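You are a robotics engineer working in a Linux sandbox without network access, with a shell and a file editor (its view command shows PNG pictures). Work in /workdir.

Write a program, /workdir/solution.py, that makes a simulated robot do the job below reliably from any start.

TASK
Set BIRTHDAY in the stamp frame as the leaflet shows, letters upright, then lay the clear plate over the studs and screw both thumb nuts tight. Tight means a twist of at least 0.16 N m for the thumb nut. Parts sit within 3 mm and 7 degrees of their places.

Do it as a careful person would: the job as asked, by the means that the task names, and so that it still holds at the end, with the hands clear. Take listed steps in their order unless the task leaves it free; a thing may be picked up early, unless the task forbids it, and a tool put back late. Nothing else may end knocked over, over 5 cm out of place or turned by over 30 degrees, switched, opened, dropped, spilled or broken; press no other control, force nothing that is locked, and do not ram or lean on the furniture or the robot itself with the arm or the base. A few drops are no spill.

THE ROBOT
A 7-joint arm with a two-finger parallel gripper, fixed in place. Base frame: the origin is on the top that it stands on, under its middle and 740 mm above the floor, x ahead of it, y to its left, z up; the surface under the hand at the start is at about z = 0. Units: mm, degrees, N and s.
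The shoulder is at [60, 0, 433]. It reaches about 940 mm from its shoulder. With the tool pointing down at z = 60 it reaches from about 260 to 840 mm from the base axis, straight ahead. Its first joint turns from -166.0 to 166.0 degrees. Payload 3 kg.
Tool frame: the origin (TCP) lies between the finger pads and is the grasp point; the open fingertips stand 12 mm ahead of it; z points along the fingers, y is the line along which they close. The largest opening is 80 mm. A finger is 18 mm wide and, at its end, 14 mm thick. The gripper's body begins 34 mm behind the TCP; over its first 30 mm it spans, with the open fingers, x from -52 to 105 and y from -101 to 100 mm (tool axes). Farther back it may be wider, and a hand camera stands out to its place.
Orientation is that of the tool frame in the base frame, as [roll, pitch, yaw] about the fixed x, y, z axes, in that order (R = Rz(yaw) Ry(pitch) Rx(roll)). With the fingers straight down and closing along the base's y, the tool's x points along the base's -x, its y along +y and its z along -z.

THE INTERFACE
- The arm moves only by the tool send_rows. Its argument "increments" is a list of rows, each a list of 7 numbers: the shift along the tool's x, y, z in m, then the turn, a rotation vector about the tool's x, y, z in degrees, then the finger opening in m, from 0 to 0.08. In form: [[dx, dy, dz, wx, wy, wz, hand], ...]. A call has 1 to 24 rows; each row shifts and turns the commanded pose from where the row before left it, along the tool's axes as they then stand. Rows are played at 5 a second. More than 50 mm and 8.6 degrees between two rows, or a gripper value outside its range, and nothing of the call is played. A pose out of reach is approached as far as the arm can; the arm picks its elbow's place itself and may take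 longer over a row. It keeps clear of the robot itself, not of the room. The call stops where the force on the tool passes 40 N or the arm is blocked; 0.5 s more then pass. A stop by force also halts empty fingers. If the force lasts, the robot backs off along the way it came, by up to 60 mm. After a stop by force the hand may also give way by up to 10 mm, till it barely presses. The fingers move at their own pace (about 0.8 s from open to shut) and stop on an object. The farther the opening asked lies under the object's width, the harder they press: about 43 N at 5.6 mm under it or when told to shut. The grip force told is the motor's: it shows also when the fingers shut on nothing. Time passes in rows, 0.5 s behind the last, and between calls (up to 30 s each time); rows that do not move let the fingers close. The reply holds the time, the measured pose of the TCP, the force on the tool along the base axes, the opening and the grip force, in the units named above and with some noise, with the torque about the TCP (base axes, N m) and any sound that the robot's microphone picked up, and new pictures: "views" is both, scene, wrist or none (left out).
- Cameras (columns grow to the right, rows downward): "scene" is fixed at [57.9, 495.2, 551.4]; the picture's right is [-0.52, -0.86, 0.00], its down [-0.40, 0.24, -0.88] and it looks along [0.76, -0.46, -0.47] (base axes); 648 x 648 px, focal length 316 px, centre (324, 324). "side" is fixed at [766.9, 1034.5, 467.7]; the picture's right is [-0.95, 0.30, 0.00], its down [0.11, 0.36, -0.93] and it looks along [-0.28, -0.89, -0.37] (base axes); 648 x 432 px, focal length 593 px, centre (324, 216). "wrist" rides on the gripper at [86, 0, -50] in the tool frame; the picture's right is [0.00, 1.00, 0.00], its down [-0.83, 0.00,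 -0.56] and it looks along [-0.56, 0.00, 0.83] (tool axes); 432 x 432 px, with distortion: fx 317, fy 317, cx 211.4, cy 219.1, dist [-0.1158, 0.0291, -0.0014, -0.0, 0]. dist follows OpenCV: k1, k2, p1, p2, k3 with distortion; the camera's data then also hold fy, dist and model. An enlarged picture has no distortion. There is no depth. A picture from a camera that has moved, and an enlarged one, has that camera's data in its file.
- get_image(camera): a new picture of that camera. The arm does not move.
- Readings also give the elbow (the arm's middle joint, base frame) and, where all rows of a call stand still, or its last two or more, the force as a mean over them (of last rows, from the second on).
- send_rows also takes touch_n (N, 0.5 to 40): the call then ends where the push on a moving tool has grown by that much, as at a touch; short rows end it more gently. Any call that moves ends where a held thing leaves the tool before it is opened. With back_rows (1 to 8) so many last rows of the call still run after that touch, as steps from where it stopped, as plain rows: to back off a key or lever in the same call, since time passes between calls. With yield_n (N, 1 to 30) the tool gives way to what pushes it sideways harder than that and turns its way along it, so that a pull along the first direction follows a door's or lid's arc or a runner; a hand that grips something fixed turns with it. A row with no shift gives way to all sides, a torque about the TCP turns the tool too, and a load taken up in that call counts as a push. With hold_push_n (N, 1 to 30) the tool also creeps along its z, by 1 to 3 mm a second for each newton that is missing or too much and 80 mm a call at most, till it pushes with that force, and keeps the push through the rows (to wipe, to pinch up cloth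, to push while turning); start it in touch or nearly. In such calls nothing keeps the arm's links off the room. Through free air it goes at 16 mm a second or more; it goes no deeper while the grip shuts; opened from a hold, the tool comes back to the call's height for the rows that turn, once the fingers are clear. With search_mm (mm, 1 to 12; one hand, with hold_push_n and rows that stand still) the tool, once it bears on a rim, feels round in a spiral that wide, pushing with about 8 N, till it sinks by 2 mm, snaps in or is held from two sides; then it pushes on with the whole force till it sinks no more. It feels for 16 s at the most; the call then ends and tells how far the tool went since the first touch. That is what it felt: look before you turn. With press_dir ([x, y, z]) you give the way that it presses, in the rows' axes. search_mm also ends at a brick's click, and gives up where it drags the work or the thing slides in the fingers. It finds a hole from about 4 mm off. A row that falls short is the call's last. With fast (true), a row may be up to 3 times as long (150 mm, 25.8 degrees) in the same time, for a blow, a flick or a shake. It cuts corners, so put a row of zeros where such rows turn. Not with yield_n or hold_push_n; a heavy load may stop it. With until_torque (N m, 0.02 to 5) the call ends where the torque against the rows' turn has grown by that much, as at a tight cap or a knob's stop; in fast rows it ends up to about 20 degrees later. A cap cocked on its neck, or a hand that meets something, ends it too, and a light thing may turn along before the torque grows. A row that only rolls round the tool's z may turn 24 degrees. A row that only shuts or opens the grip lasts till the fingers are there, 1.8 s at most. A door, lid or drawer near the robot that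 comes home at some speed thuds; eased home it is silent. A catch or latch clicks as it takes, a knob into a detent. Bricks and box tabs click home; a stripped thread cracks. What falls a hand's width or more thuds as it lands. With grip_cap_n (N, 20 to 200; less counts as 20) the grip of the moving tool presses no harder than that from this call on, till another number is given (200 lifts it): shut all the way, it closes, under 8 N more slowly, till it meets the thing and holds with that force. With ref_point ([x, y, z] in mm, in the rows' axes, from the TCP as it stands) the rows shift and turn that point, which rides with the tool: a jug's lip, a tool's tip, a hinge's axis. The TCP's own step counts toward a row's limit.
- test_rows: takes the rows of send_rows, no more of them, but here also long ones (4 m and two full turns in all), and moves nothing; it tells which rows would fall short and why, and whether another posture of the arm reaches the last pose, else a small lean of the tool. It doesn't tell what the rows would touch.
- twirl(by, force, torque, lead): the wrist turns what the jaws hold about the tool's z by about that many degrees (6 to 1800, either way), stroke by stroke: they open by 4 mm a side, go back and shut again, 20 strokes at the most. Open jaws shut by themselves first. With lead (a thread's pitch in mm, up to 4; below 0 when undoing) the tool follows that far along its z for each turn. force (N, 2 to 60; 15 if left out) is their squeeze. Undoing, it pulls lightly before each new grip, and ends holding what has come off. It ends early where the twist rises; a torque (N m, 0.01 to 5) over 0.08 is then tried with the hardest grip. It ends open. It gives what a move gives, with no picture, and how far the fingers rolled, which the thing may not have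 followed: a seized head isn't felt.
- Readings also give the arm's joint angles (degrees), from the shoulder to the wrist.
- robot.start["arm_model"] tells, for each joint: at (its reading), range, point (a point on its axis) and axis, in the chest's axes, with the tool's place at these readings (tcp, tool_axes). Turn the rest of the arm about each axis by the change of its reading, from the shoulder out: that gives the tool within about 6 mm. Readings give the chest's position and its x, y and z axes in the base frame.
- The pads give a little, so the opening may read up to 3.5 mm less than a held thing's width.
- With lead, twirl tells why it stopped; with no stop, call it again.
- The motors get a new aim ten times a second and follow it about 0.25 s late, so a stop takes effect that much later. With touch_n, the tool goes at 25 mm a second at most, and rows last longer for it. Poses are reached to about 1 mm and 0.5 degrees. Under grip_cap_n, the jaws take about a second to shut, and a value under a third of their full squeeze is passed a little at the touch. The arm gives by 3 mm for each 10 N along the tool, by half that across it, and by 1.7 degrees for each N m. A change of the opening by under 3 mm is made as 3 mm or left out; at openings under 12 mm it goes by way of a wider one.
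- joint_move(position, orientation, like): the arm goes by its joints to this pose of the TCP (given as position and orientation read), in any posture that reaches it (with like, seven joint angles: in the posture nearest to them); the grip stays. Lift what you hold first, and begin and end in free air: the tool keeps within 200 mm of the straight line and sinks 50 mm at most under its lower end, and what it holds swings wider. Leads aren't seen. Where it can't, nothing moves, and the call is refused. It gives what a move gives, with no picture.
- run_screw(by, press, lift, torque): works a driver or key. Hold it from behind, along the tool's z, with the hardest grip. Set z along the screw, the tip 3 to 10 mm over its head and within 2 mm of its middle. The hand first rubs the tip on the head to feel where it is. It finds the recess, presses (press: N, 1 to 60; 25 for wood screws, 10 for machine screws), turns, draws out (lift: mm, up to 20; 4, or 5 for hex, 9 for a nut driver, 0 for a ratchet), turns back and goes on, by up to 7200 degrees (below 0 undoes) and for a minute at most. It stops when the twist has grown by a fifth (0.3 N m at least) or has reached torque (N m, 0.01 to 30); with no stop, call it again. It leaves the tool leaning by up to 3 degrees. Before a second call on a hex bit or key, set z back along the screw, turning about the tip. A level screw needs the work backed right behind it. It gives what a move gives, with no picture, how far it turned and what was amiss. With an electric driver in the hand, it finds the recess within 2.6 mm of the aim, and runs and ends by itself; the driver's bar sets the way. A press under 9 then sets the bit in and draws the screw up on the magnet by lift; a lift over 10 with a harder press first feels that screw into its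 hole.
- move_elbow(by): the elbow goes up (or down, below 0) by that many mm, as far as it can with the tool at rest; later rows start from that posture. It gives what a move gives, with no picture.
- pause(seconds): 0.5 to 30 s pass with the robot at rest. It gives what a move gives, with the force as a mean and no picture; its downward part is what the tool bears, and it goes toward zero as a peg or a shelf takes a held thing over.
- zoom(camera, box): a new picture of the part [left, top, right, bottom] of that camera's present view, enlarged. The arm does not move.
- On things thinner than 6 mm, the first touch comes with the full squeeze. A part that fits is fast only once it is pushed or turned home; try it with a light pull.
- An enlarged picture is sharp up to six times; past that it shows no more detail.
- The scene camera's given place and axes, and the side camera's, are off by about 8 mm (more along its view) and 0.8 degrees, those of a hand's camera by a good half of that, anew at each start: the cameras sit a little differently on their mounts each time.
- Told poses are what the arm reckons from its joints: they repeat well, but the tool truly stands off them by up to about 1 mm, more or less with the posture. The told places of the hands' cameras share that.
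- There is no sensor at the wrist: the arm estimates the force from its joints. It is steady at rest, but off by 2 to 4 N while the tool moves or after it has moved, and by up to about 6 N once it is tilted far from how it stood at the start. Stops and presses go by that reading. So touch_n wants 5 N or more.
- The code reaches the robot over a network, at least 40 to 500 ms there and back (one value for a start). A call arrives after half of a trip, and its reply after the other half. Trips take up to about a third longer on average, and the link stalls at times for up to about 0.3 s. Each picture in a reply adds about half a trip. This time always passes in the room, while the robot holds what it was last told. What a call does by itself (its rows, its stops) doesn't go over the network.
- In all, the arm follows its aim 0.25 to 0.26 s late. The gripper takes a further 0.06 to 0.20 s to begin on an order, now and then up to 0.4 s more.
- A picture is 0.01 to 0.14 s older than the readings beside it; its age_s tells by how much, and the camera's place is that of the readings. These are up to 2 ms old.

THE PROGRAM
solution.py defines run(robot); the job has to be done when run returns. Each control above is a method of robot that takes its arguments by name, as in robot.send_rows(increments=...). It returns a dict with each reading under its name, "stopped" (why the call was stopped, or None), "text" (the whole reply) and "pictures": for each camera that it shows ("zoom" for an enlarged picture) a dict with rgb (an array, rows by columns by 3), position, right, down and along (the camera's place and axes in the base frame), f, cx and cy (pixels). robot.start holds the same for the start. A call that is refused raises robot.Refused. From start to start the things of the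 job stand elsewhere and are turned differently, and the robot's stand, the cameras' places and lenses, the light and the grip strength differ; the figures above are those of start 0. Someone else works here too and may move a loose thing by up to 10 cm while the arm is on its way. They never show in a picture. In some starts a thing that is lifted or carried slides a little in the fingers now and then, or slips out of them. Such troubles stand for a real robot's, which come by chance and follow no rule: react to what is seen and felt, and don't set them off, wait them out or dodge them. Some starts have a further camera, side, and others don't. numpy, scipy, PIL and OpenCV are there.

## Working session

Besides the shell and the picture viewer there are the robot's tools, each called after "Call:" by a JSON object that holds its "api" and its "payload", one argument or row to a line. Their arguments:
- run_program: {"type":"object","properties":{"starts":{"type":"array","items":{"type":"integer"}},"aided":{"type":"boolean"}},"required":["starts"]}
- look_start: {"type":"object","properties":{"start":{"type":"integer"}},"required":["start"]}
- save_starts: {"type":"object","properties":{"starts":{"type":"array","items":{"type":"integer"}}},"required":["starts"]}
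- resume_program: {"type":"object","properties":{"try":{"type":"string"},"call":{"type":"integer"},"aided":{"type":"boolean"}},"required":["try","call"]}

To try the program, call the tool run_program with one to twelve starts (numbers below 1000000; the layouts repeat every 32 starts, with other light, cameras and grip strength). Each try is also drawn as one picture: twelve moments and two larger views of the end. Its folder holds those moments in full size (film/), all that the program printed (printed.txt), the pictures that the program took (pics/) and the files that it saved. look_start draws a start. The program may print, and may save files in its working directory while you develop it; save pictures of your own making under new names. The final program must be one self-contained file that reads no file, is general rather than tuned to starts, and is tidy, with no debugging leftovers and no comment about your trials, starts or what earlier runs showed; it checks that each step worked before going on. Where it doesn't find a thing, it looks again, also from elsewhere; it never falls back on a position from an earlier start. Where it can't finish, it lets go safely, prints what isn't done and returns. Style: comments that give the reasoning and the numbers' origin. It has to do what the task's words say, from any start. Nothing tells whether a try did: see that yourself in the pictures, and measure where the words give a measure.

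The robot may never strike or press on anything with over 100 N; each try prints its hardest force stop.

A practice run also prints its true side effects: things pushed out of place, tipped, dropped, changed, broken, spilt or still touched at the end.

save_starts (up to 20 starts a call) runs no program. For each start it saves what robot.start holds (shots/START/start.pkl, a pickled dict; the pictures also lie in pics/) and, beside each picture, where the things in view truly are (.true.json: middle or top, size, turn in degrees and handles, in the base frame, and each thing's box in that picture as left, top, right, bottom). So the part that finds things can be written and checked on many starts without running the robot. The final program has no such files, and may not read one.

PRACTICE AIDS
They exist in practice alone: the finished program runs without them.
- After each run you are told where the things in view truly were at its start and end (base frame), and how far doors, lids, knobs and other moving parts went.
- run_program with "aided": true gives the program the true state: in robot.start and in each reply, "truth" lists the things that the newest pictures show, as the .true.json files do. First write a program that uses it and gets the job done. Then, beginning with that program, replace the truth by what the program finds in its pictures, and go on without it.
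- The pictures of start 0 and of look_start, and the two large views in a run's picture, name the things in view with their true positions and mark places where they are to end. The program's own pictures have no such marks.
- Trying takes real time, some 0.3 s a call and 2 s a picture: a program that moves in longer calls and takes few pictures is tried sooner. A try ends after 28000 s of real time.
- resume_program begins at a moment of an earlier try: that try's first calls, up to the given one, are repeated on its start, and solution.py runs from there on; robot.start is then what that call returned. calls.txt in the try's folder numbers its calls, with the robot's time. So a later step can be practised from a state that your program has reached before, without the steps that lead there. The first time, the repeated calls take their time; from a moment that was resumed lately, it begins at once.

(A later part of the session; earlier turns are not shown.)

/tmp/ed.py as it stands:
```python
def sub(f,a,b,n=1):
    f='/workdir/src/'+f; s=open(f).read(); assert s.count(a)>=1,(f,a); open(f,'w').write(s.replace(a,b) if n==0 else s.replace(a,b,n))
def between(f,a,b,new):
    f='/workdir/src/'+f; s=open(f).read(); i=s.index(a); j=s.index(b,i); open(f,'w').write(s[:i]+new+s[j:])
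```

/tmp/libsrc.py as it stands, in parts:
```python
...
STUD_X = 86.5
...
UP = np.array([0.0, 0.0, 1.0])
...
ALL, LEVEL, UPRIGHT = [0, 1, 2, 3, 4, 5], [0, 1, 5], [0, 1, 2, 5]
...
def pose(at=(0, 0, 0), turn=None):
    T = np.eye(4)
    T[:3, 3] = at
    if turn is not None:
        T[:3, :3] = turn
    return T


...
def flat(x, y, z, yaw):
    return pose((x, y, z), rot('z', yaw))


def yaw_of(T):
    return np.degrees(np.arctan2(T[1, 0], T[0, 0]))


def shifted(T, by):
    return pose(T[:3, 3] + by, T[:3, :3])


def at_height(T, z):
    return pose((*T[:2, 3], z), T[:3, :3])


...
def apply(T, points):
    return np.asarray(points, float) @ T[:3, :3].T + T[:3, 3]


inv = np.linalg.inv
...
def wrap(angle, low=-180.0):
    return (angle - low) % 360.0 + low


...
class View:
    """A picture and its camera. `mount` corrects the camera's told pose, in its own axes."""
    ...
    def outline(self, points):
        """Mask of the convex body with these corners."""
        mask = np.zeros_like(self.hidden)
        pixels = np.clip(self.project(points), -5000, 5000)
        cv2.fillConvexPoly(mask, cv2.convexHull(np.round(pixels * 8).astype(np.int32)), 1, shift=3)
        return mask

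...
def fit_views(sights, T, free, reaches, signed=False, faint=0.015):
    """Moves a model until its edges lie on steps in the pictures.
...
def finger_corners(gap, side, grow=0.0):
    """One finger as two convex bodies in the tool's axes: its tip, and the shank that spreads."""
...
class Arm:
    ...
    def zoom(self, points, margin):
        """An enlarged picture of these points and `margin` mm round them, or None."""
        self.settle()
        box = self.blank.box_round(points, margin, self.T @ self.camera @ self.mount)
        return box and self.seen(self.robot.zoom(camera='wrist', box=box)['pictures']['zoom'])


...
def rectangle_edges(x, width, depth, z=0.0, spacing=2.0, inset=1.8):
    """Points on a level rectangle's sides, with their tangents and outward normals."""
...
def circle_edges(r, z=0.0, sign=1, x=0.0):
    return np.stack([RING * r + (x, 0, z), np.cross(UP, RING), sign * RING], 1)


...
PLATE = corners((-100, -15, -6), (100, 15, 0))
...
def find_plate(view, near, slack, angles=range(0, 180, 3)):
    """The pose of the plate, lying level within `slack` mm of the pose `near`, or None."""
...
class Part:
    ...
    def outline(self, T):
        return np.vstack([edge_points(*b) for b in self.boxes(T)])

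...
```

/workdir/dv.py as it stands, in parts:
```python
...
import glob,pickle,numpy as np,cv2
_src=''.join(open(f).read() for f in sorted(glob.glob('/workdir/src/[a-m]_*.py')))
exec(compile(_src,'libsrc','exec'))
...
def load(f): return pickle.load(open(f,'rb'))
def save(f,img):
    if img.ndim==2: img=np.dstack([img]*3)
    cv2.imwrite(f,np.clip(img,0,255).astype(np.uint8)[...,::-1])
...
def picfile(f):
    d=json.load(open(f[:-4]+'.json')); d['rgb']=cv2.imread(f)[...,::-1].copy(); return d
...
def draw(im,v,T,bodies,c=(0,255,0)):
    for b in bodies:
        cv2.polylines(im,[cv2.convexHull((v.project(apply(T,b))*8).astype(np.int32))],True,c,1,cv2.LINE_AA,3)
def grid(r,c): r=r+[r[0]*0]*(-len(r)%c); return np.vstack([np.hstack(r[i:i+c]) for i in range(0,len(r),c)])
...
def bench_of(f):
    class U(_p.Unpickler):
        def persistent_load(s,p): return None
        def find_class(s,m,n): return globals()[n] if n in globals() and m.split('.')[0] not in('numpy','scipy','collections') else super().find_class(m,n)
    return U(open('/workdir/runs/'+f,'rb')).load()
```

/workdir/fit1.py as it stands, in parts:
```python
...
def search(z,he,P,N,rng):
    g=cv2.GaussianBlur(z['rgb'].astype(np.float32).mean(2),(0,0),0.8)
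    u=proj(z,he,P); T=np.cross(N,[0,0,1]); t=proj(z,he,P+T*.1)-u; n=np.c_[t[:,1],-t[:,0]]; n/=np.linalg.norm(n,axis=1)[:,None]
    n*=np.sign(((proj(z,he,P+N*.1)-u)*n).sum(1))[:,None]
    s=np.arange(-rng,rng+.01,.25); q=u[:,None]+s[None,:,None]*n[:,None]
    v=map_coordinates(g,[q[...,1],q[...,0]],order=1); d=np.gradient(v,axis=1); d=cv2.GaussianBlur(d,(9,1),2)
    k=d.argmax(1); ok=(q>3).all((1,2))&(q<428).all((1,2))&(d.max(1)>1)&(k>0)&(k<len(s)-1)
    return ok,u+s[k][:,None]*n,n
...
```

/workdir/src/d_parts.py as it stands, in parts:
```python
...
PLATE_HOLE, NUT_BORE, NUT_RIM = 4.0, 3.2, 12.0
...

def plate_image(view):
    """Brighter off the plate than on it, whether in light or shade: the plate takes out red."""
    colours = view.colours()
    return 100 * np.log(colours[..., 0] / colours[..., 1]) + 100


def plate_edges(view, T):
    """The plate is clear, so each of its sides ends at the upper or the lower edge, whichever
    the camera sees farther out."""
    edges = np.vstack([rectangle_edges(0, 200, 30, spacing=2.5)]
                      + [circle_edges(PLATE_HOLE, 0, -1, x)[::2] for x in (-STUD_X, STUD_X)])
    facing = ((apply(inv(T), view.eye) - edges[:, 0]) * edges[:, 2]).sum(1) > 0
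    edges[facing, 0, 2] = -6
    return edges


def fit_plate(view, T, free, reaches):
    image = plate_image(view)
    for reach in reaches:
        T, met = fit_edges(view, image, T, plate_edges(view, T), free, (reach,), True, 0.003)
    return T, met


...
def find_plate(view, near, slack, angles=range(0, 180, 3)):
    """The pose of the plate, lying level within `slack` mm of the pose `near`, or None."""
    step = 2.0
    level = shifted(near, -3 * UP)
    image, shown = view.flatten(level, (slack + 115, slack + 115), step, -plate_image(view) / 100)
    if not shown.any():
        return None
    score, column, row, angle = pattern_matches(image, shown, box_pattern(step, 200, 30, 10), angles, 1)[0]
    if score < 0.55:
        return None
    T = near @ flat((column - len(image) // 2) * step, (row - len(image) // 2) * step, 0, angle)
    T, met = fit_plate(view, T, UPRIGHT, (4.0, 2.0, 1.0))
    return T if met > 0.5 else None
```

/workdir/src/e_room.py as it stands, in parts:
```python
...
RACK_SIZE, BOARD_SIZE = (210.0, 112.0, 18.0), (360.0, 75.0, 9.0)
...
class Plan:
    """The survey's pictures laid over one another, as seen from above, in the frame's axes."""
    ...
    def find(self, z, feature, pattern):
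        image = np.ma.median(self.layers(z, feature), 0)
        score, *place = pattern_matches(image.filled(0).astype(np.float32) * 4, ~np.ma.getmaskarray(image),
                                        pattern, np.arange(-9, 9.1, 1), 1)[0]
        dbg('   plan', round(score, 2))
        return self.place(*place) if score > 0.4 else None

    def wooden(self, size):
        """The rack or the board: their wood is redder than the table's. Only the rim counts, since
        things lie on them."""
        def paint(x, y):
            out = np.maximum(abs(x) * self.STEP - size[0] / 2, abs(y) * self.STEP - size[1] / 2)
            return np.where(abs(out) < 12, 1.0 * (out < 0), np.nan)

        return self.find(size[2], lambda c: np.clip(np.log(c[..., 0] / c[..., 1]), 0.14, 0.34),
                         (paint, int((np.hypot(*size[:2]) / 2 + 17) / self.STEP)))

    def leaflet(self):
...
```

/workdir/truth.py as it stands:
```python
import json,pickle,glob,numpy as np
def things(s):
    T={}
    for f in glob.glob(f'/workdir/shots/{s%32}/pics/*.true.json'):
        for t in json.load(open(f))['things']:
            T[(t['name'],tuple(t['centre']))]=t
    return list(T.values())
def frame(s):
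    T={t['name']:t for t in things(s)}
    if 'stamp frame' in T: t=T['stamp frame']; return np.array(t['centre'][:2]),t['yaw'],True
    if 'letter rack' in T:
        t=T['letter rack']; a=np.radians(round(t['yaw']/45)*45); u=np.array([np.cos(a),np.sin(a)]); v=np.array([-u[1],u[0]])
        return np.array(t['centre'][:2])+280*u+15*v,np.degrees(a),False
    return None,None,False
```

View /workdir/pics/a.png

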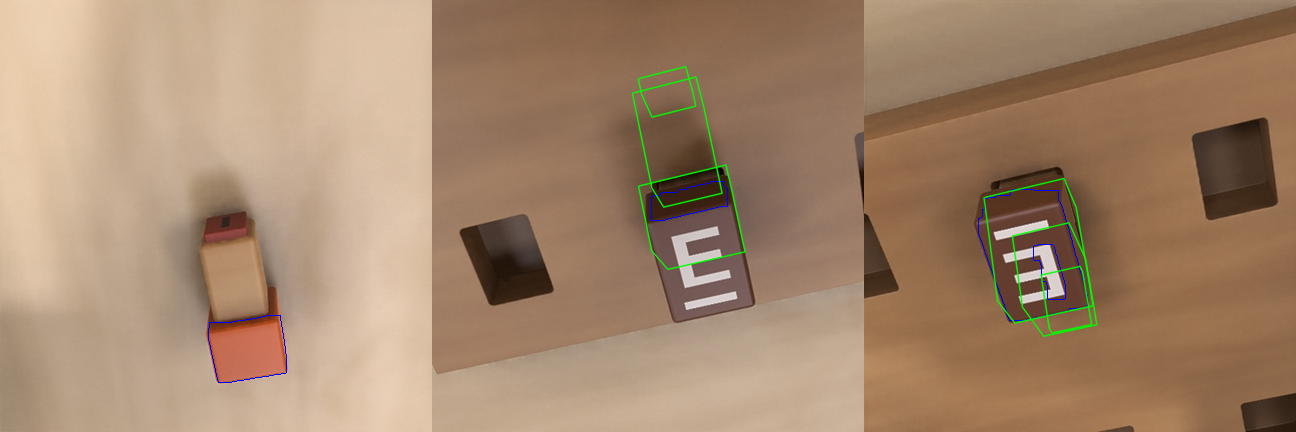

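```bash
cd /workdir && sed -n '/^   \. 469 /,/^   \. 500 /p' runs/035_start30/log.txt | cut -c1-200; sed -n '/^   \. 50[3-9] /,/^   \. 523 /p' runs/035_start31/log.txt | cut -c1-130 | head -24
```

```text
   . 469 send_ 1  t778.1 p[261.0, 464.3, 28.9] o[179.9, -0.5, -91.2] F[2.0, 1.1, -1.2] Mz-0.06 g28.9/26.8 q[91, 47, -17, 123, 49, 16, -57]  
   . 470 send_ 12  t781.4 p[2.2, 472.8, 58.7] o[179.9, -0.3, -82.9] F[1.1, 1.0, -1.2] Mz-0.03 g28.9/26.9 q[120, 39, -15, 131, 46, 14, -34]  
   . 471 pause 0 {'seconds': 0.5} t782.6 p[2.2, 472.8, 58.5] o[179.9, -0.4, -82.9] F[1.1, 0.9, -1.1] Mz-0.05 g28.9/26.8 q[120, 39, -15, 131, 46, 14, -34]  
   . 472 zoom
   held plate across -2.66 y 0.01 ray 4.02 pivot 0.2 met 0.85 SLID
   . 473 send_ 5  t784.7 p[3.0, 469.2, 21.3] o[178.5, -0.2, -82.9] F[0.8, 2.4, -0.6] Mz0.13 g28.9/27.0 q[114, 45, -9, 128, 51, 10, -40]  
   . 474 send_ 8 {'touch_n': 6} t787.2 p[2.6, 469.5, 14.2] o[178.5, -0.3, -82.8] F[1.6, 1.8, -0.2] Mz0.09 g28.9/27.0 q[113, 46, -9, 127, 51, 10, -40] stopped in row 8: the force on the tool changed by
   . 475 send_ 1  t788.3 p[2.6, 469.4, 14.1] o[178.5, -0.3, -82.8] F[1.4, 1.6, -0.2] Mz0.2 g41.8/0.1 q[113, 46, -9, 127, 51, 10, -40]  
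   . 476 send_ 3  t789.8 p[3.2, 468.8, 44.2] o[178.5, -0.3, -82.8] F[1.0, 1.4, -1.6] Mz-0.05 g41.8/0.0 q[116, 41, -12, 131, 49, 12, -38]  
MOVE plate final cost 1.6 width 30 tool in part [-25.   0.   7.] lean 0 0 start 0.5 end 0.0 place 0.0 cpu 126
   . 477 send_ 5  t792.7 p[5.1, 451.6, 142.5] o[180.0, 0.1, -83.2] F[1.0, 1.4, -1.0] Mz0.15 g41.8/0.0 q[131, 24, -28, 142, 36, 19, -26]  
   . 478 pause 0 {'seconds': 0.5} t793.9 p[5.1, 451.7, 142.2] o[180.0, 0.1, -83.2] F[1.4, 1.1, -1.0] Mz0.14 g41.8/0.1 q[131, 24, -28, 142, 36, 19, -26]  
   . 479 zoom
   seen off [ 0.55 -9.51  0.  ] [0.   0.   0.12]
TROUBLE the plate has moved
   . 480 send_ 1  t796.0 p[5.1, 451.7, 142.2] o[180.0, 0.1, -83.2] F[1.3, 1.3, -0.8] Mz0.15 g41.8/0.1 q[131, 24, -28, 142, 36, 19, -26]  
   . 481 send_ 1  t797.0 p[5.1, 451.7, 153.0] o[180.0, 0.1, -83.2] F[1.6, 1.6, -2.0] Mz-0.03 g41.8/0.0 q[132, 22, -30, 143, 34, 20, -24]  
MOVE plate final cost 1.6 width 30 tool in part [-25.   0.   7.] lean 0 0 start 0.5 end 0.0 place 0.0 cpu 128
   . 482 send_ 2  t799.4 p[6.0, 441.8, 142.8] o[180.0, 0.1, -83.2] F[1.7, 1.7, -1.0] Mz0.12 g41.8/0.0 q[131, 23, -27, 144, 36, 18, -26]  
   . 483 pause 0 {'seconds': 0.5} t800.6 p[6.0, 441.8, 142.8] o[180.0, 0.1, -83.2] F[1.5, 1.8, -1.2] Mz0.12 g41.8/0.0 q[131, 23, -27, 144, 36, 18, -26]  
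   . 484 zoom
   seen off [ 1.25 -9.26  0.  ] [0.   0.   0.01]
TROUBLE the plate has moved
   . 485 send_ 1  t802.7 p[6.0, 441.8, 142.8] o[180.0, 0.1, -83.2] F[1.5, 1.9, -1.1] Mz0.11 g41.8/0.1 q[131, 23, -27, 144, 36, 18, -26]  
   . 486 send_ 1  t803.8 p[6.1, 442.0, 152.8] o[180.0, 0.1, -83.2] F[0.8, 0.8, -1.7] Mz-0.18 g41.8/0.0 q[132, 21, -29, 144, 34, 19, -24]  
MOVE plate final cost 1.6 width 30 tool in part [-25.   0.   7.] lean 0 0 start 0.5 end 0.0 place 0.0 cpu 130
   . 487 send_ 2  t806.1 p[7.1, 433.2, 142.8] o[180.0, 0.1, -83.2] F[0.8, 0.9, -0.6] Mz0.11 g41.8/0.1 q[131, 22, -27, 145, 36, 17, -26]  
   . 488 pause 0 {'seconds': 0.5} t807.4 p[7.1, 433.2, 142.8] o[180.0, 0.1, -83.2] F[0.5, 0.7, -0.6] Mz0.12 g41.8/0.0 q[131, 22, -27, 145, 36, 17, -26]  
   . 489 zoom
   seen off [0.03 0.02 0.  ] [ 0.    0.   -0.01]
   . 490 send_ 12  t811.7 p[7.0, 432.9, 34.2] o[180.0, 0.1, -83.2] F[0.7, 0.3, -0.1] Mz0.11 g41.8/0.0 q[114, 41, -7, 135, 53, 5, -42]  
   . 491 send_ 2  t812.9 p[6.4, 433.7, 35.6] o[180.0, 0.1, -83.2] F[1.1, 0.2, -0.1] Mz0.05 g41.8/0.1 q[114, 40, -7, 135, 53, 6, -41]  
   . 492 send_ 2  t814.0 p[7.1, 434.2, 35.4] o[-180.0, 0.1, -82.7] F[1.0, 0.2, -0.6] Mz0.12 g41.8/0.1 q[114, 40, -7, 135, 53, 6, -42]  
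   . 493 send_ 2  t815.1 p[6.4, 433.8, 34.4] o[-180.0, 0.1, -82.7] F[1.0, 0.7, -0.7] Mz0.12 g41.8/0.0 q[114, 41, -7, 135, 53, 5, -42]  
   . 494 send_ 7 {'touch_n': 8} t817.1 p[6.2, 434.0, 18.4] o[-180.0, 0.1, -82.7] F[1.1, 0.0, 0.6] Mz0.1 g41.8/0.0 q[111, 43, -4, 133, 54, 4, -43] stopped in row 6: the force on the tool changed by as 
TROUBLE the fingers met something 5 mm short of the plate
   . 495 send_ 1  t818.0 p[6.3, 433.9, 18.4] o[-180.0, 0.1, -82.7] F[0.9, 0.3, 0.7] Mz0.07 g41.8/0.1 q[111, 43, -5, 133, 54, 4, -43]  
   . 496 send_ 6  t820.0 p[6.0, 434.1, 100.3] o[-180.0, 0.2, -82.7] F[1.0, 0.5, -0.7] Mz0.01 g41.8/0.0 q[123, 29, -17, 142, 44, 12, -33]  
   . 497 send_ 5  t821.9 p[9.9, 409.1, 219.9] o[-179.7, -0.1, -83.1] F[0.1, 1.3, -1.0] Mz-0.17 g41.8/0.0 q[139, 3, -41, 154, 4, 23, -2]  
   . 498 move_ 0 {'by': 80} t822.9 p[9.8, 409.2, 219.8] o[-179.7, -0.1, -83.1] F[0.0, 1.1, -0.9] Mz-0.15 g41.8/0.0 q[139, 3, -41, 154, 4, 23, -2]  ['out of reach, approached as far as the arm can: row
   . 499 pause 0 {'seconds': 0.5} t824.1 p[9.8, 409.2, 219.9] o[-179.7, -0.1, -83.1] F[0.2, 1.0, -1.0] Mz-0.17 g41.8/0.0 q[139, 3, -41, 154, 4, 23, -2]  
   . 500 get_image
   . 503 pause 0 {'seconds': 0.5} t967.3 p[165.2, 428.5, 231.7] o[-179.6, 0.1, -103.9] F[0.4, 0.1, -1.1] Mz-0.22 g6.0/0.0 q[102, 4
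   . 504 get_image
   . 505 zoom
   . 506 zoom
   . 507 zoom
   . 508 send_ 7  t972.6 p[106.9, 578.9, 134.1] o[-179.7, 0.2, -95.0] F[-0.4, 0.6, -0.8] Mz0.02 g6.0/0.0 q[101, 35, -14, 118, 17, 
   . 509 pause 0 {'seconds': 0.5} t974.0 p[107.1, 578.9, 134.3] o[-179.7, 0.3, -95.0] F[-0.5, 0.7, -0.7] Mz0.02 g6.0/0.1 q[101, 35
   . 510 zoom
   . 511 send_ 15  t978.6 p[97.8, 571.5, 134.5] o[-179.9, -0.3, -4.8] F[0.3, 0.3, -1.9] Mz-0.01 g6.0/0.0 q[83, 33, 2, 120, -3, 25,
   . 512 pause 0 {'seconds': 0.5} t980.0 p[97.7, 571.5, 134.6] o[-179.9, -0.3, -4.9] F[0.4, 0.3, -1.9] Mz-0.02 g6.0/0.0 q[83, 33, 
   . 513 zoom
   . 514 send_ 15  t984.6 p[107.1, 570.0, 134.5] o[-179.8, -0.2, -102.6] F[0.5, 1.0, -0.1] Mz0.04 g6.0/0.0 q[102, 34, -16, 120, 19
   . 515 send_ 14  t988.3 p[115.4, 569.8, 134.5] o[-180.0, 0.1, 175.2] F[-0.1, -0.6, -0.6] Mz0.07 g6.0/0.1 q[117, 39, -30, 118, 37
   . 516 pause 0 {'seconds': 0.5} t989.7 p[115.4, 569.9, 134.7] o[-180.0, 0.1, 175.3] F[0.0, -0.4, -0.6] Mz0.08 g6.0/0.0 q[117, 39
   . 517 zoom
   . 518 send_ 21  t995.6 p[109.4, 565.9, 134.7] o[-179.8, -0.3, -46.9] F[0.1, -0.4, -0.9] Mz0.03 g6.0/0.0 q[91, 33, -5, 121, 6, 2
   . 519 send_ 20  t1000.5 p[104.3, 562.3, 134.4] o[179.8, -0.1, 75.3] F[-0.6, 0.7, -0.8] Mz-0.08 g6.0/0.0 q[66, 34, 17, 121, -22,
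   . 520 pause 0 {'seconds': 0.5} t1001.9 p[104.3, 562.3, 134.4] o[179.8, -0.1, 75.3] F[-0.8, 0.5, -0.9] Mz-0.07 g6.0/0.1 q[66, 34
   . 521 zoom
   . 522 send_ 14  t1006.4 p[160.2, 587.7, 134.7] o[179.8, 0.0, -18.5] F[-0.6, 0.4, -0.4] Mz0.0 g6.0/0.1 q[81, 36, 0, 115, 0, 28, 
   . 523 send_ 14  t1010.1 p[211.5, 609.5, 134.7] o[180.0, -0.1, -103.9] F[-0.2, 0.5, -1.2] Mz-0.05 g6.0/0.1 q[93, 41, -17, 107, 2
```

```bash
cd /workdir && cat > /tmp/rk.py <<'E'
from dv import *
import re,os,ast
for d in sorted(glob.glob('runs/03[45]_start*')):
    cks=sorted(glob.glob(d+'/ck*.pkl'),key=lambda f:int(f.split('ck')[-1][:-4]))
    b=bench_of(cks[0][5:])
    txt=open(d+'/truth.txt').read()
    out=[]
    for name,key in(('letter rack','rack'),('clamp board','board'),('stamp frame',None)):
        m=re.search(name+r' (\[.*?\]) (\S+)',txt)
        c=np.array(ast.literal_eval(m[1])); yaw=float(m[2])
        T=b.room.things[key][0][0][0] if key else b.home
        e=(T[:3,3]-c)@flat(0,0,0,yaw)[:3,:3]
        out.append('%s %5.1f %5.1f %5.1f'%(name[-5:],e[0],e[1],wrap(yaw_of(T)-yaw)))
    m=re.search(r'birthday stamp leaflet (\[.*?\]) (\S+)',txt)
    c=np.array(ast.literal_eval(m[1])); yaw=float(m[2]); T=b.room.things['wall'][0][0][0]
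    e=(T[:3,3]-c)@flat(0,0,0,yaw)[:3,:3]
    print(d[5:],*out,'leaf',e[:2]-(0,450),'%.1f'%wrap(yaw_of(T)-yaw))
E
PYTHONPATH=/workdir:$PYTHONPATH python3 /tmp/rk.py
```

```text
034_start18  rack  -2.0   0.2   1.1 board  -1.1   0.6   0.1 frame   0.0   0.4   0.1 leaf [8.53 2.1 ] 0.1
034_start19  rack  -1.2   0.3   1.0 board  -1.2  -1.8  -0.0 frame  -0.2  -0.8  -0.0 leaf [5.17 0.66] -0.0
034_start2  rack   6.6  -1.6  -1.3 board   1.3  -1.4  -0.3 frame   0.7  -0.0  -0.3 leaf [0.42 0.71] -0.3
034_start20  rack   5.7  -0.9  -1.3 board   2.5   0.3  -0.3 frame  -0.2   0.6  -0.3 leaf [3.57 4.56] -0.3
034_start21  rack   3.7  -3.3  -0.7 board   0.4  -3.5   0.3 frame   0.3  -0.9   0.3 leaf [-14.69   0.08] 1.3
034_start23  rack  -2.3   0.2   0.9 board  -2.1  -0.1  -0.1 frame  -0.3   0.7  -0.1 leaf [6.13 2.23] -0.1
034_start29  rack  -2.7   1.0  -0.8 board  -3.1   0.9   0.2 frame  -0.0   1.0   0.2 leaf [1.64 2.81] 0.2
034_start3  rack  -2.3   0.7   0.7 board   0.2   0.4  -1.3 frame  -0.2  -0.5  -0.3 leaf [11.77 -0.1 ] -0.3
034_start5  rack   5.2  -0.9  -1.3 board   0.7  -1.0  -0.3 frame  -0.7  -0.1  -0.3 leaf [0.01 0.76] -0.3
034_start6  rack  -2.4  -1.9   1.0 board  -2.4  -1.8   0.0 frame  -0.4  -1.2   0.0 leaf [3.38 0.94] 0.0
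034_start7  rack   4.5  -1.8  -0.8 board   1.5  -1.2  -0.8 frame   0.4  -0.6   0.2 leaf [-1.67  2.09] 0.2
034_start9  rack   3.8  -0.9  -1.0 board   1.9  -1.0  -0.0 frame  -0.2  -0.1  -0.0 leaf [-3.62  0.45] -0.0
035_start1  rack   6.1  -1.0  -0.2 board   2.2  -1.6  -0.2 frame  -0.4   0.3  -0.2 leaf [-0.88  1.92] -0.2
035_start13  rack  -2.4   0.6   1.1 board  -1.8  -2.0   0.1 frame   0.3   0.0   0.1 leaf [10.61  2.02] 0.1
035_start17  rack  -2.8   0.0   1.3 board  -2.9   1.1   0.3 frame  -0.9   0.8   0.3 leaf [2.99 4.7 ] 0.3
035_start20  rack   5.6  -0.2  -1.5 board   2.8   0.6  -0.5 frame  -0.2   0.5  -0.5 leaf [3.43 4.78] -0.5
035_start22  rack   6.4  -1.4   1.0 board   0.4  -2.3   0.0 frame   0.4  -0.3   0.0 leaf [-2.73  1.19] 0.0
035_start24  rack   4.5  -0.5  -1.0 board   1.9  -1.2   0.0 frame   0.5  -0.1   0.0 leaf [-3.69  3.64] 0.0
035_start25  rack  -2.1   0.4   0.7 board  -1.5   0.2  -0.3 frame   0.7   0.2  -0.3 leaf [6.9  1.93] -0.3
035_start26  rack   2.0   2.9   0.9 board   2.8  -0.7  -0.1 frame   0.6   0.1  -0.1 leaf [-1.08  2.76] -0.1
035_start27  rack   4.3  -0.6  -1.1 board   2.5  -0.8  -0.1 frame   0.4   0.0  -0.1 leaf [-0.93  2.62] -0.1
035_start28  rack  -1.5  -0.5   0.9 board  -2.2  -0.8  -0.1 frame  -0.5  -0.0  -0.1 leaf [5.29 1.74] -0.1
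035_start30  rack   6.4   0.3  -1.2 board   3.0  -2.3  -0.2 frame   0.5   0.1  -0.2 leaf [-0.67  2.71] -0.2
035_start31  rack   6.1   0.1  -1.2 board   2.6  -1.4  -0.2 frame   0.2   0.1  -0.2 leaf [-1.92  2.17] -0.2
```

```bash
cd /workdir && ls runs/035_start30/pics | head -30; ls runs/035_start30/pics | wc -l; cat runs/035_start30/pics/$(ls runs/035_start30/pics | grep json | sed -n 12p); echo; grep -n "get_image\|plan" runs/035_start30/log.txt | head -12; head -c 600 runs/035_start30/truth.txt; echo; python3 - <<'E'
import json,glob
f=glob.glob('/workdir/shots/0/pics/*wrist.true.json')
print(open(f[0]).read()[:700] if f else glob.glob('/workdir/shots/0/*'))
E
```

```text
000_scene.json
000_scene.png
000_side.json
000_side.png
000_wrist.json
000_wrist.png
001_zoom.json
001_zoom.png
008_zoom.json
008_zoom.png
012_zoom.json
012_zoom.png
016_zoom.json
016_zoom.png
020_zoom.json
020_zoom.png
024_zoom.json
024_zoom.png
029_zoom.json
029_zoom.png
034_zoom.json
034_zoom.png
040_wrist.json
040_wrist.png
044_wrist.json
044_wrist.png
048_wrist.json
048_wrist.png
051_wrist.json
051_wrist.png
340
{"position": [64.2, 194.3, 388.7], "right": [-0.9998, 0.0213, -0.0024], "down": [0.0193, 0.9441, 0.3292], "along": [0.0093, 0.3291, -0.9443], "f": 317.0, "cx": 211.4, "cy": 219.1, "fy": 317.0, "dist": [-0.1158, 0.0291, -0.0014, -0.0, 0], "model": "radial", "age_s": 0.045}
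33:   . 31 get_image
36:   . 34 get_image
39:   . 37 get_image
42:   . 40 get_image
45:   . 43 get_image
48:   . 46 get_image
49:   plan 0.88
50:   plan 0.88
51:   plan 0.95
55:   . 49 get_image
62:   . 54 get_image
69:   . 59 get_image
1 teal letter peg [303.0, 752.0, 17.0] 67.0 0; red letter peg [14.0, 409.0, 17.0] -143.0 0; pink letter peg [400.0, 678.0, 17.0] -122.0 0; green letter peg [115.0, 486.0, 17.0] -24.0 0; purple letter peg [314.0, 689.0, 17.0] 45.0 0; yellow letter peg [38.0, 677.0, 17.0] 173.0 0; orange letter peg [23.0, 615.0, 17.0] -64.0 0; blue letter peg [255.0, 301.0, 17.0] -1.0 0; clear clamp plate [330.0, 508.0, 21.0] -90.0 0; thumb nut [385.0, 371.0, 7.0] 159.0 0; thumb nut [370.0, 180.0, 7.0] -137.0 0; birthday stamp leaflet [519.0, 355.0, 133.0] -91.0 0; green brush head [335.0, 17.0, 34.0] 90.0 0; cl
{"time_s": 0.0, "things": [{"name": "teal letter peg", "centre": [847.0, 283.0, 17.0], "size": [16.0, 22.0, 33.0], "yaw": 136.0, "tilt": 0, "foot_top_z": [0.0, 33.0]}, {"name": "red letter peg", "centre": [853.0, 228.0, 17.0], "size": [16.0, 22.0, 33.0], "yaw": -176.0, "tilt": 0, "foot_top_z": [0.0, 33.0]}, {"name": "pink letter peg", "centre": [674.0, 459.0, 17.0], "size": [16.0, 22.0, 33.0], "yaw": 179.0, "tilt": 0, "foot_top_z": [0.0, 33.0]}, {"name": "green letter peg", "centre": [790.0, 189.0, 17.0], "size": [16.0, 22.0, 33.0], "yaw": -31.0, "tilt": 0, "foot_top_z": [0.0, 33.0]}, {"name": "purple letter peg", "centre": [727.0, 193.0, 17.0], "size": [16.0, 22.0, 33.0], "yaw": 21.0, "tilt
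```

```bash
cd /workdir && cat /tmp/ed.py && cat > /tmp/e1.py <<'E'
from ed import *
between('d_parts.py','def plate_edges(view, T):','def fit_plate(','''def slab_edges(view, T, edges, thickness):
    """A slab's outline, from the edges of its top: the sides that face the camera end at their foot."""
    edges = edges.copy()
    edges[((apply(inv(T), view.eye) - edges[:, 0]) * edges[:, 2]).sum(1) > 0, 0, 2] = -thickness
    return edges


PLATE_EDGES = np.vstack([rectangle_edges(0, 200, 30, spacing=2.5)]
                        + [circle_edges(PLATE_HOLE, 0, -1, x)[::2] for x in (-STUD_X, STUD_X)])


''')
sub('d_parts.py','plate_edges(view, T), free','slab_edges(view, T, PLATE_EDGES, 6), free')
sub('e_room.py','''        return self.find(size[2], lambda c: np.clip(np.log(c[..., 0] / c[..., 1]), 0.14, 0.34),
                         (paint, int((np.hypot(*size[:2]) / 2 + 17) / self.STEP)))
''','''        T = self.find(size[2], lambda c: np.clip(np.log(c[..., 0] / c[..., 1]), 0.14, 0.34),
                      (paint, int((np.hypot(*size[:2]) / 2 + 17) / self.STEP)))
        if T is None:
            return None
        # Its sides look like its top, which puts that match up to 7 mm off; the outline is exact.
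        top, rim = shifted(T, size[2] * UP), rectangle_edges(0, *size[:2], spacing=4.0, inset=5.0)
        sights = [(view, 200 - redness(view), slab_edges(view, top, rim, size[2])) for view in self.views]
        return at_height(fit_views(sights, top, LEVEL, (8.0, 4.0, 2.0), True, 0.003)[0], 0)
''')
import re,glob
for f in glob.glob('/workdir/src/[a-m]_*.py'):
    s=open(f).read(); open(f,'w').write(s.replace('plate_image','redness'))
sub('d_parts.py','"""Brighter off the plate than on it, whether in light or shade: the plate takes out red."""','"""The same in light and shade. It is high on the rack and the board, and low on the plate."""')
E
PYTHONPATH=/tmp:$PYTHONPATH python3 /tmp/e1.py && cat > /tmp/rk2.py <<'E'
from dv import *
import dv
dv.dbg=lambda *a:None
import re,os,ast
for d in sorted(glob.glob('runs/03[45]_start*')):
    cks=sorted(glob.glob(d+'/ck*.pkl'),key=lambda f:int(f.split('ck')[-1][:-4]))
    b=bench_of(cks[0][5:])
    txt=open(d+'/truth.txt').read()
    fs=[f for f in sorted(glob.glob(d+'/pics/*.png'),key=lambda f:int(os.path.basename(f).split('_')[0]))]
    k=[i for i,f in enumerate(fs) if 'wrist' in f and all('wrist' in g for g in fs[i:i+6]) and i>6][0]
    views=[View(picfile(f),b.arm.mount) for f in fs[k:k+6]]
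    for v in views:
        v.gain=b.arm.gain
        tool=v.told@inv(b.arm.camera)
        for side in(-1,1):
            for body in finger_corners(80,side,.7): v.hidden|=v.outline(apply(tool,body))
    plan=Plan(views,b.home)
    out=[]
    for name,size in(('letter rack',RACK_SIZE),('clamp board',BOARD_SIZE)):
        m=re.search(name+r' (\[.*?\]) (\S+)',txt)
        c=np.array(ast.literal_eval(m[1])); yaw=float(m[2])
        T=plan.wooden(size)
        e=(T[:3,3]-c)@flat(0,0,0,yaw)[:3,:3]
        out.append('%s %5.1f %5.1f %5.1f'%(name[-5:],e[0],e[1],wrap(yaw_of(T)-yaw)))
    print(d[5:],*out)
E
PYTHONPATH=/workdir:$PYTHONPATH python3 /tmp/rk2.py
```

```text
def sub(f,a,b,n=1):
    f='/workdir/src/'+f; s=open(f).read(); assert s.count(a)>=1,(f,a); open(f,'w').write(s.replace(a,b) if n==0 else s.replace(a,b,n))
def between(f,a,b,new):
    f='/workdir/src/'+f; s=open(f).read(); i=s.index(a); j=s.index(b,i); open(f,'w').write(s[:i]+new+s[j:])
034_start18  rack  -0.9  -0.5   0.0 board  -1.2   0.3  -0.4
034_start19  rack  -0.6   0.5  -0.1 board  -1.5  -0.2  -0.4
034_start2  rack   0.2   0.4  -0.2 board   0.6   0.7  -0.4
034_start20  rack   0.1   0.5  -0.3 board   1.3   0.6  -0.1
034_start21  rack  -1.4  -1.9   0.2 board  -0.8  -1.3  -0.3
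034_start23  rack  -1.3   0.9   0.1 board  -1.1   0.8  -0.1
034_start29  rack  -1.4  -0.3   0.1 board  -2.2   0.3  -0.2
034_start3  rack   0.7   1.2  -0.2 board   1.0   1.0  -0.4
034_start5  rack  -1.2  -0.1  -0.3 board  -1.2  -0.7  -0.5
034_start6  rack  -0.3  -0.1  -0.1 board  -0.6  -0.4  -0.1
034_start7  rack  -0.3   0.7   0.1 board  -0.8   0.5  -0.4
034_start9  rack  -1.1  -1.7  -0.1 board  -0.6  -1.5   0.1
035_start1  rack  -0.5   0.3  -0.3 board  -0.2  -0.1  -0.0
035_start13  rack  -1.1  -0.8  -0.0 board  -1.6  -0.8  -0.1
035_start17  rack  -1.6   0.2   0.1 board  -1.7   1.2   0.3
035_start20  rack   0.2   0.9  -0.4 board   1.6   0.7  -0.1
035_start22  rack   1.0  -0.0   0.1 board   0.3  -0.7   0.1
035_start24  rack  -0.6   0.4   0.0 board  -0.9  -0.3   0.0
035_start25  rack  -0.9   0.4  -0.1 board  -0.7   0.4  -0.4
035_start26  rack  -0.6   1.9   0.2 board   1.2   1.9  -0.1
035_start27  rack   0.4  -0.0   0.0 board   1.1  -0.2  -0.0
035_start28  rack  -0.8   0.6   0.0 board  -1.4   0.6  -0.1
035_start30  rack   1.0   0.6  -0.2 board   1.7   0.5  -0.1
035_start31  rack   0.1   0.9  -0.2 board   0.9   1.3  -0.0
```

```bash
cd /workdir && cat > /tmp/p30.py <<'E'
from dv import *
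import os
d='runs/035_start30'
b=bench_of('035_start30/'+os.path.basename(sorted(glob.glob(d+'/ck*.pkl'),key=lambda f:int(f.split('ck')[-1][:-4]))[1]))
fs=[f for f in sorted(glob.glob(d+'/pics/*zoom.png'),key=lambda f:int(os.path.basename(f).split('_')[0]))]
ims=[]
def view_of(f,gap):
    p=picfile(f); v=View(p,b.arm.mount); v.gain=b.arm.gain
    return v
for f in fs:
    p=json.load(open(f[:-4]+'.json'))
    if abs(p['position'][0]-15)<25 and 340<p['position'][1]<560 and 150<p['position'][2]<220:
        v=view_of(f,42); print(f,p['position'])
        T=find_plate(v,pose((4,459,6)),45)
        print(None if T is None else (T[:3,3],yaw_of(T)))
        im=v.rgb.copy(); draw(im,v,flat(4,459,6,97),[PLATE]); ims.append(im)
save('pics/a.png',grid(ims[:3],3))
E
PYTHONPATH=/workdir:$PYTHONPATH python3 /tmp/p30.py
```

```text
runs/035_start30/pics/372_zoom.png [13.1, 557.1, 174.6]
None
runs/035_start30/pics/532_zoom.png [15.6, 365.1, 191.7]
(array([  1.77, 473.18,   6.66]), np.float64(97.07795228508164))
runs/035_start30/pics/537_zoom.png [16.4, 355.3, 192.3]
(array([  3.68, 457.76,   5.4 ]), np.float64(97.08823614528923))
runs/035_start30/pics/542_zoom.png [17.5, 346.8, 192.0]
(array([  3.78, 457.57,   5.74]), np.float64(97.0761325414903))
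runs/035_start30/pics/651_zoom.png [1.9, 453.6, 161.6]
None
```

View /workdir/pics/a.png

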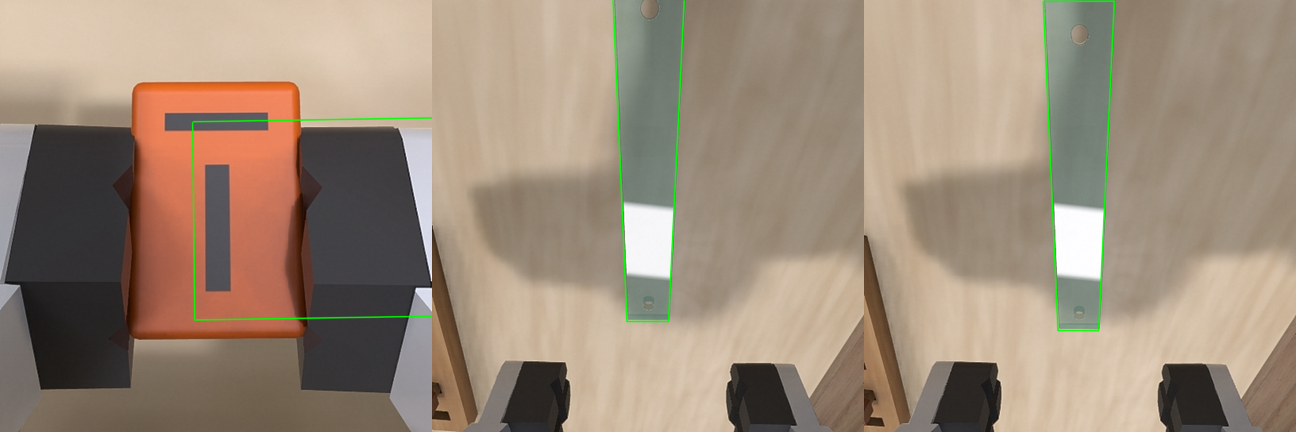

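```bash
cd /workdir && cat > /tmp/e2.py <<'E'
from ed import *
sub('d_parts.py','''    T, met = fit_plate(view, T, UPRIGHT, (4.0, 2.0, 1.0))
    return T if met > 0.5 else None
''','''    # With an end out of view, that match may be far off along the plate; its holes tell the rest.
    T, met = max((fit_plate(view, T @ pose((x, 0, 0)), UPRIGHT, (4.0, 2.0, 1.0)) for x in range(-24, 25, 6)),
                 key=lambda fit: fit[1])
    return T if met > 0.5 else None
''')
E
PYTHONPATH=/tmp:$PYTHONPATH python3 /tmp/e2.py && time PYTHONPATH=/workdir:$PYTHONPATH python3 /tmp/p30.py
```

```text
runs/035_start30/pics/372_zoom.png [13.1, 557.1, 174.6]
None
runs/035_start30/pics/532_zoom.png [15.6, 365.1, 191.7]
(array([  3.77, 457.06,   5.9 ]), np.float64(97.07666902692964))
runs/035_start30/pics/537_zoom.png [16.4, 355.3, 192.3]
(array([  3.68, 457.76,   5.4 ]), np.float64(97.08823614528923))
runs/035_start30/pics/542_zoom.png [17.5, 346.8, 192.0]
(array([  3.78, 457.58,   5.73]), np.float64(97.07596600494378))
runs/035_start30/pics/651_zoom.png [1.9, 453.6, 161.6]
None
real	0m2.645s
user	0m2.789s
sys	0m0.060s
```

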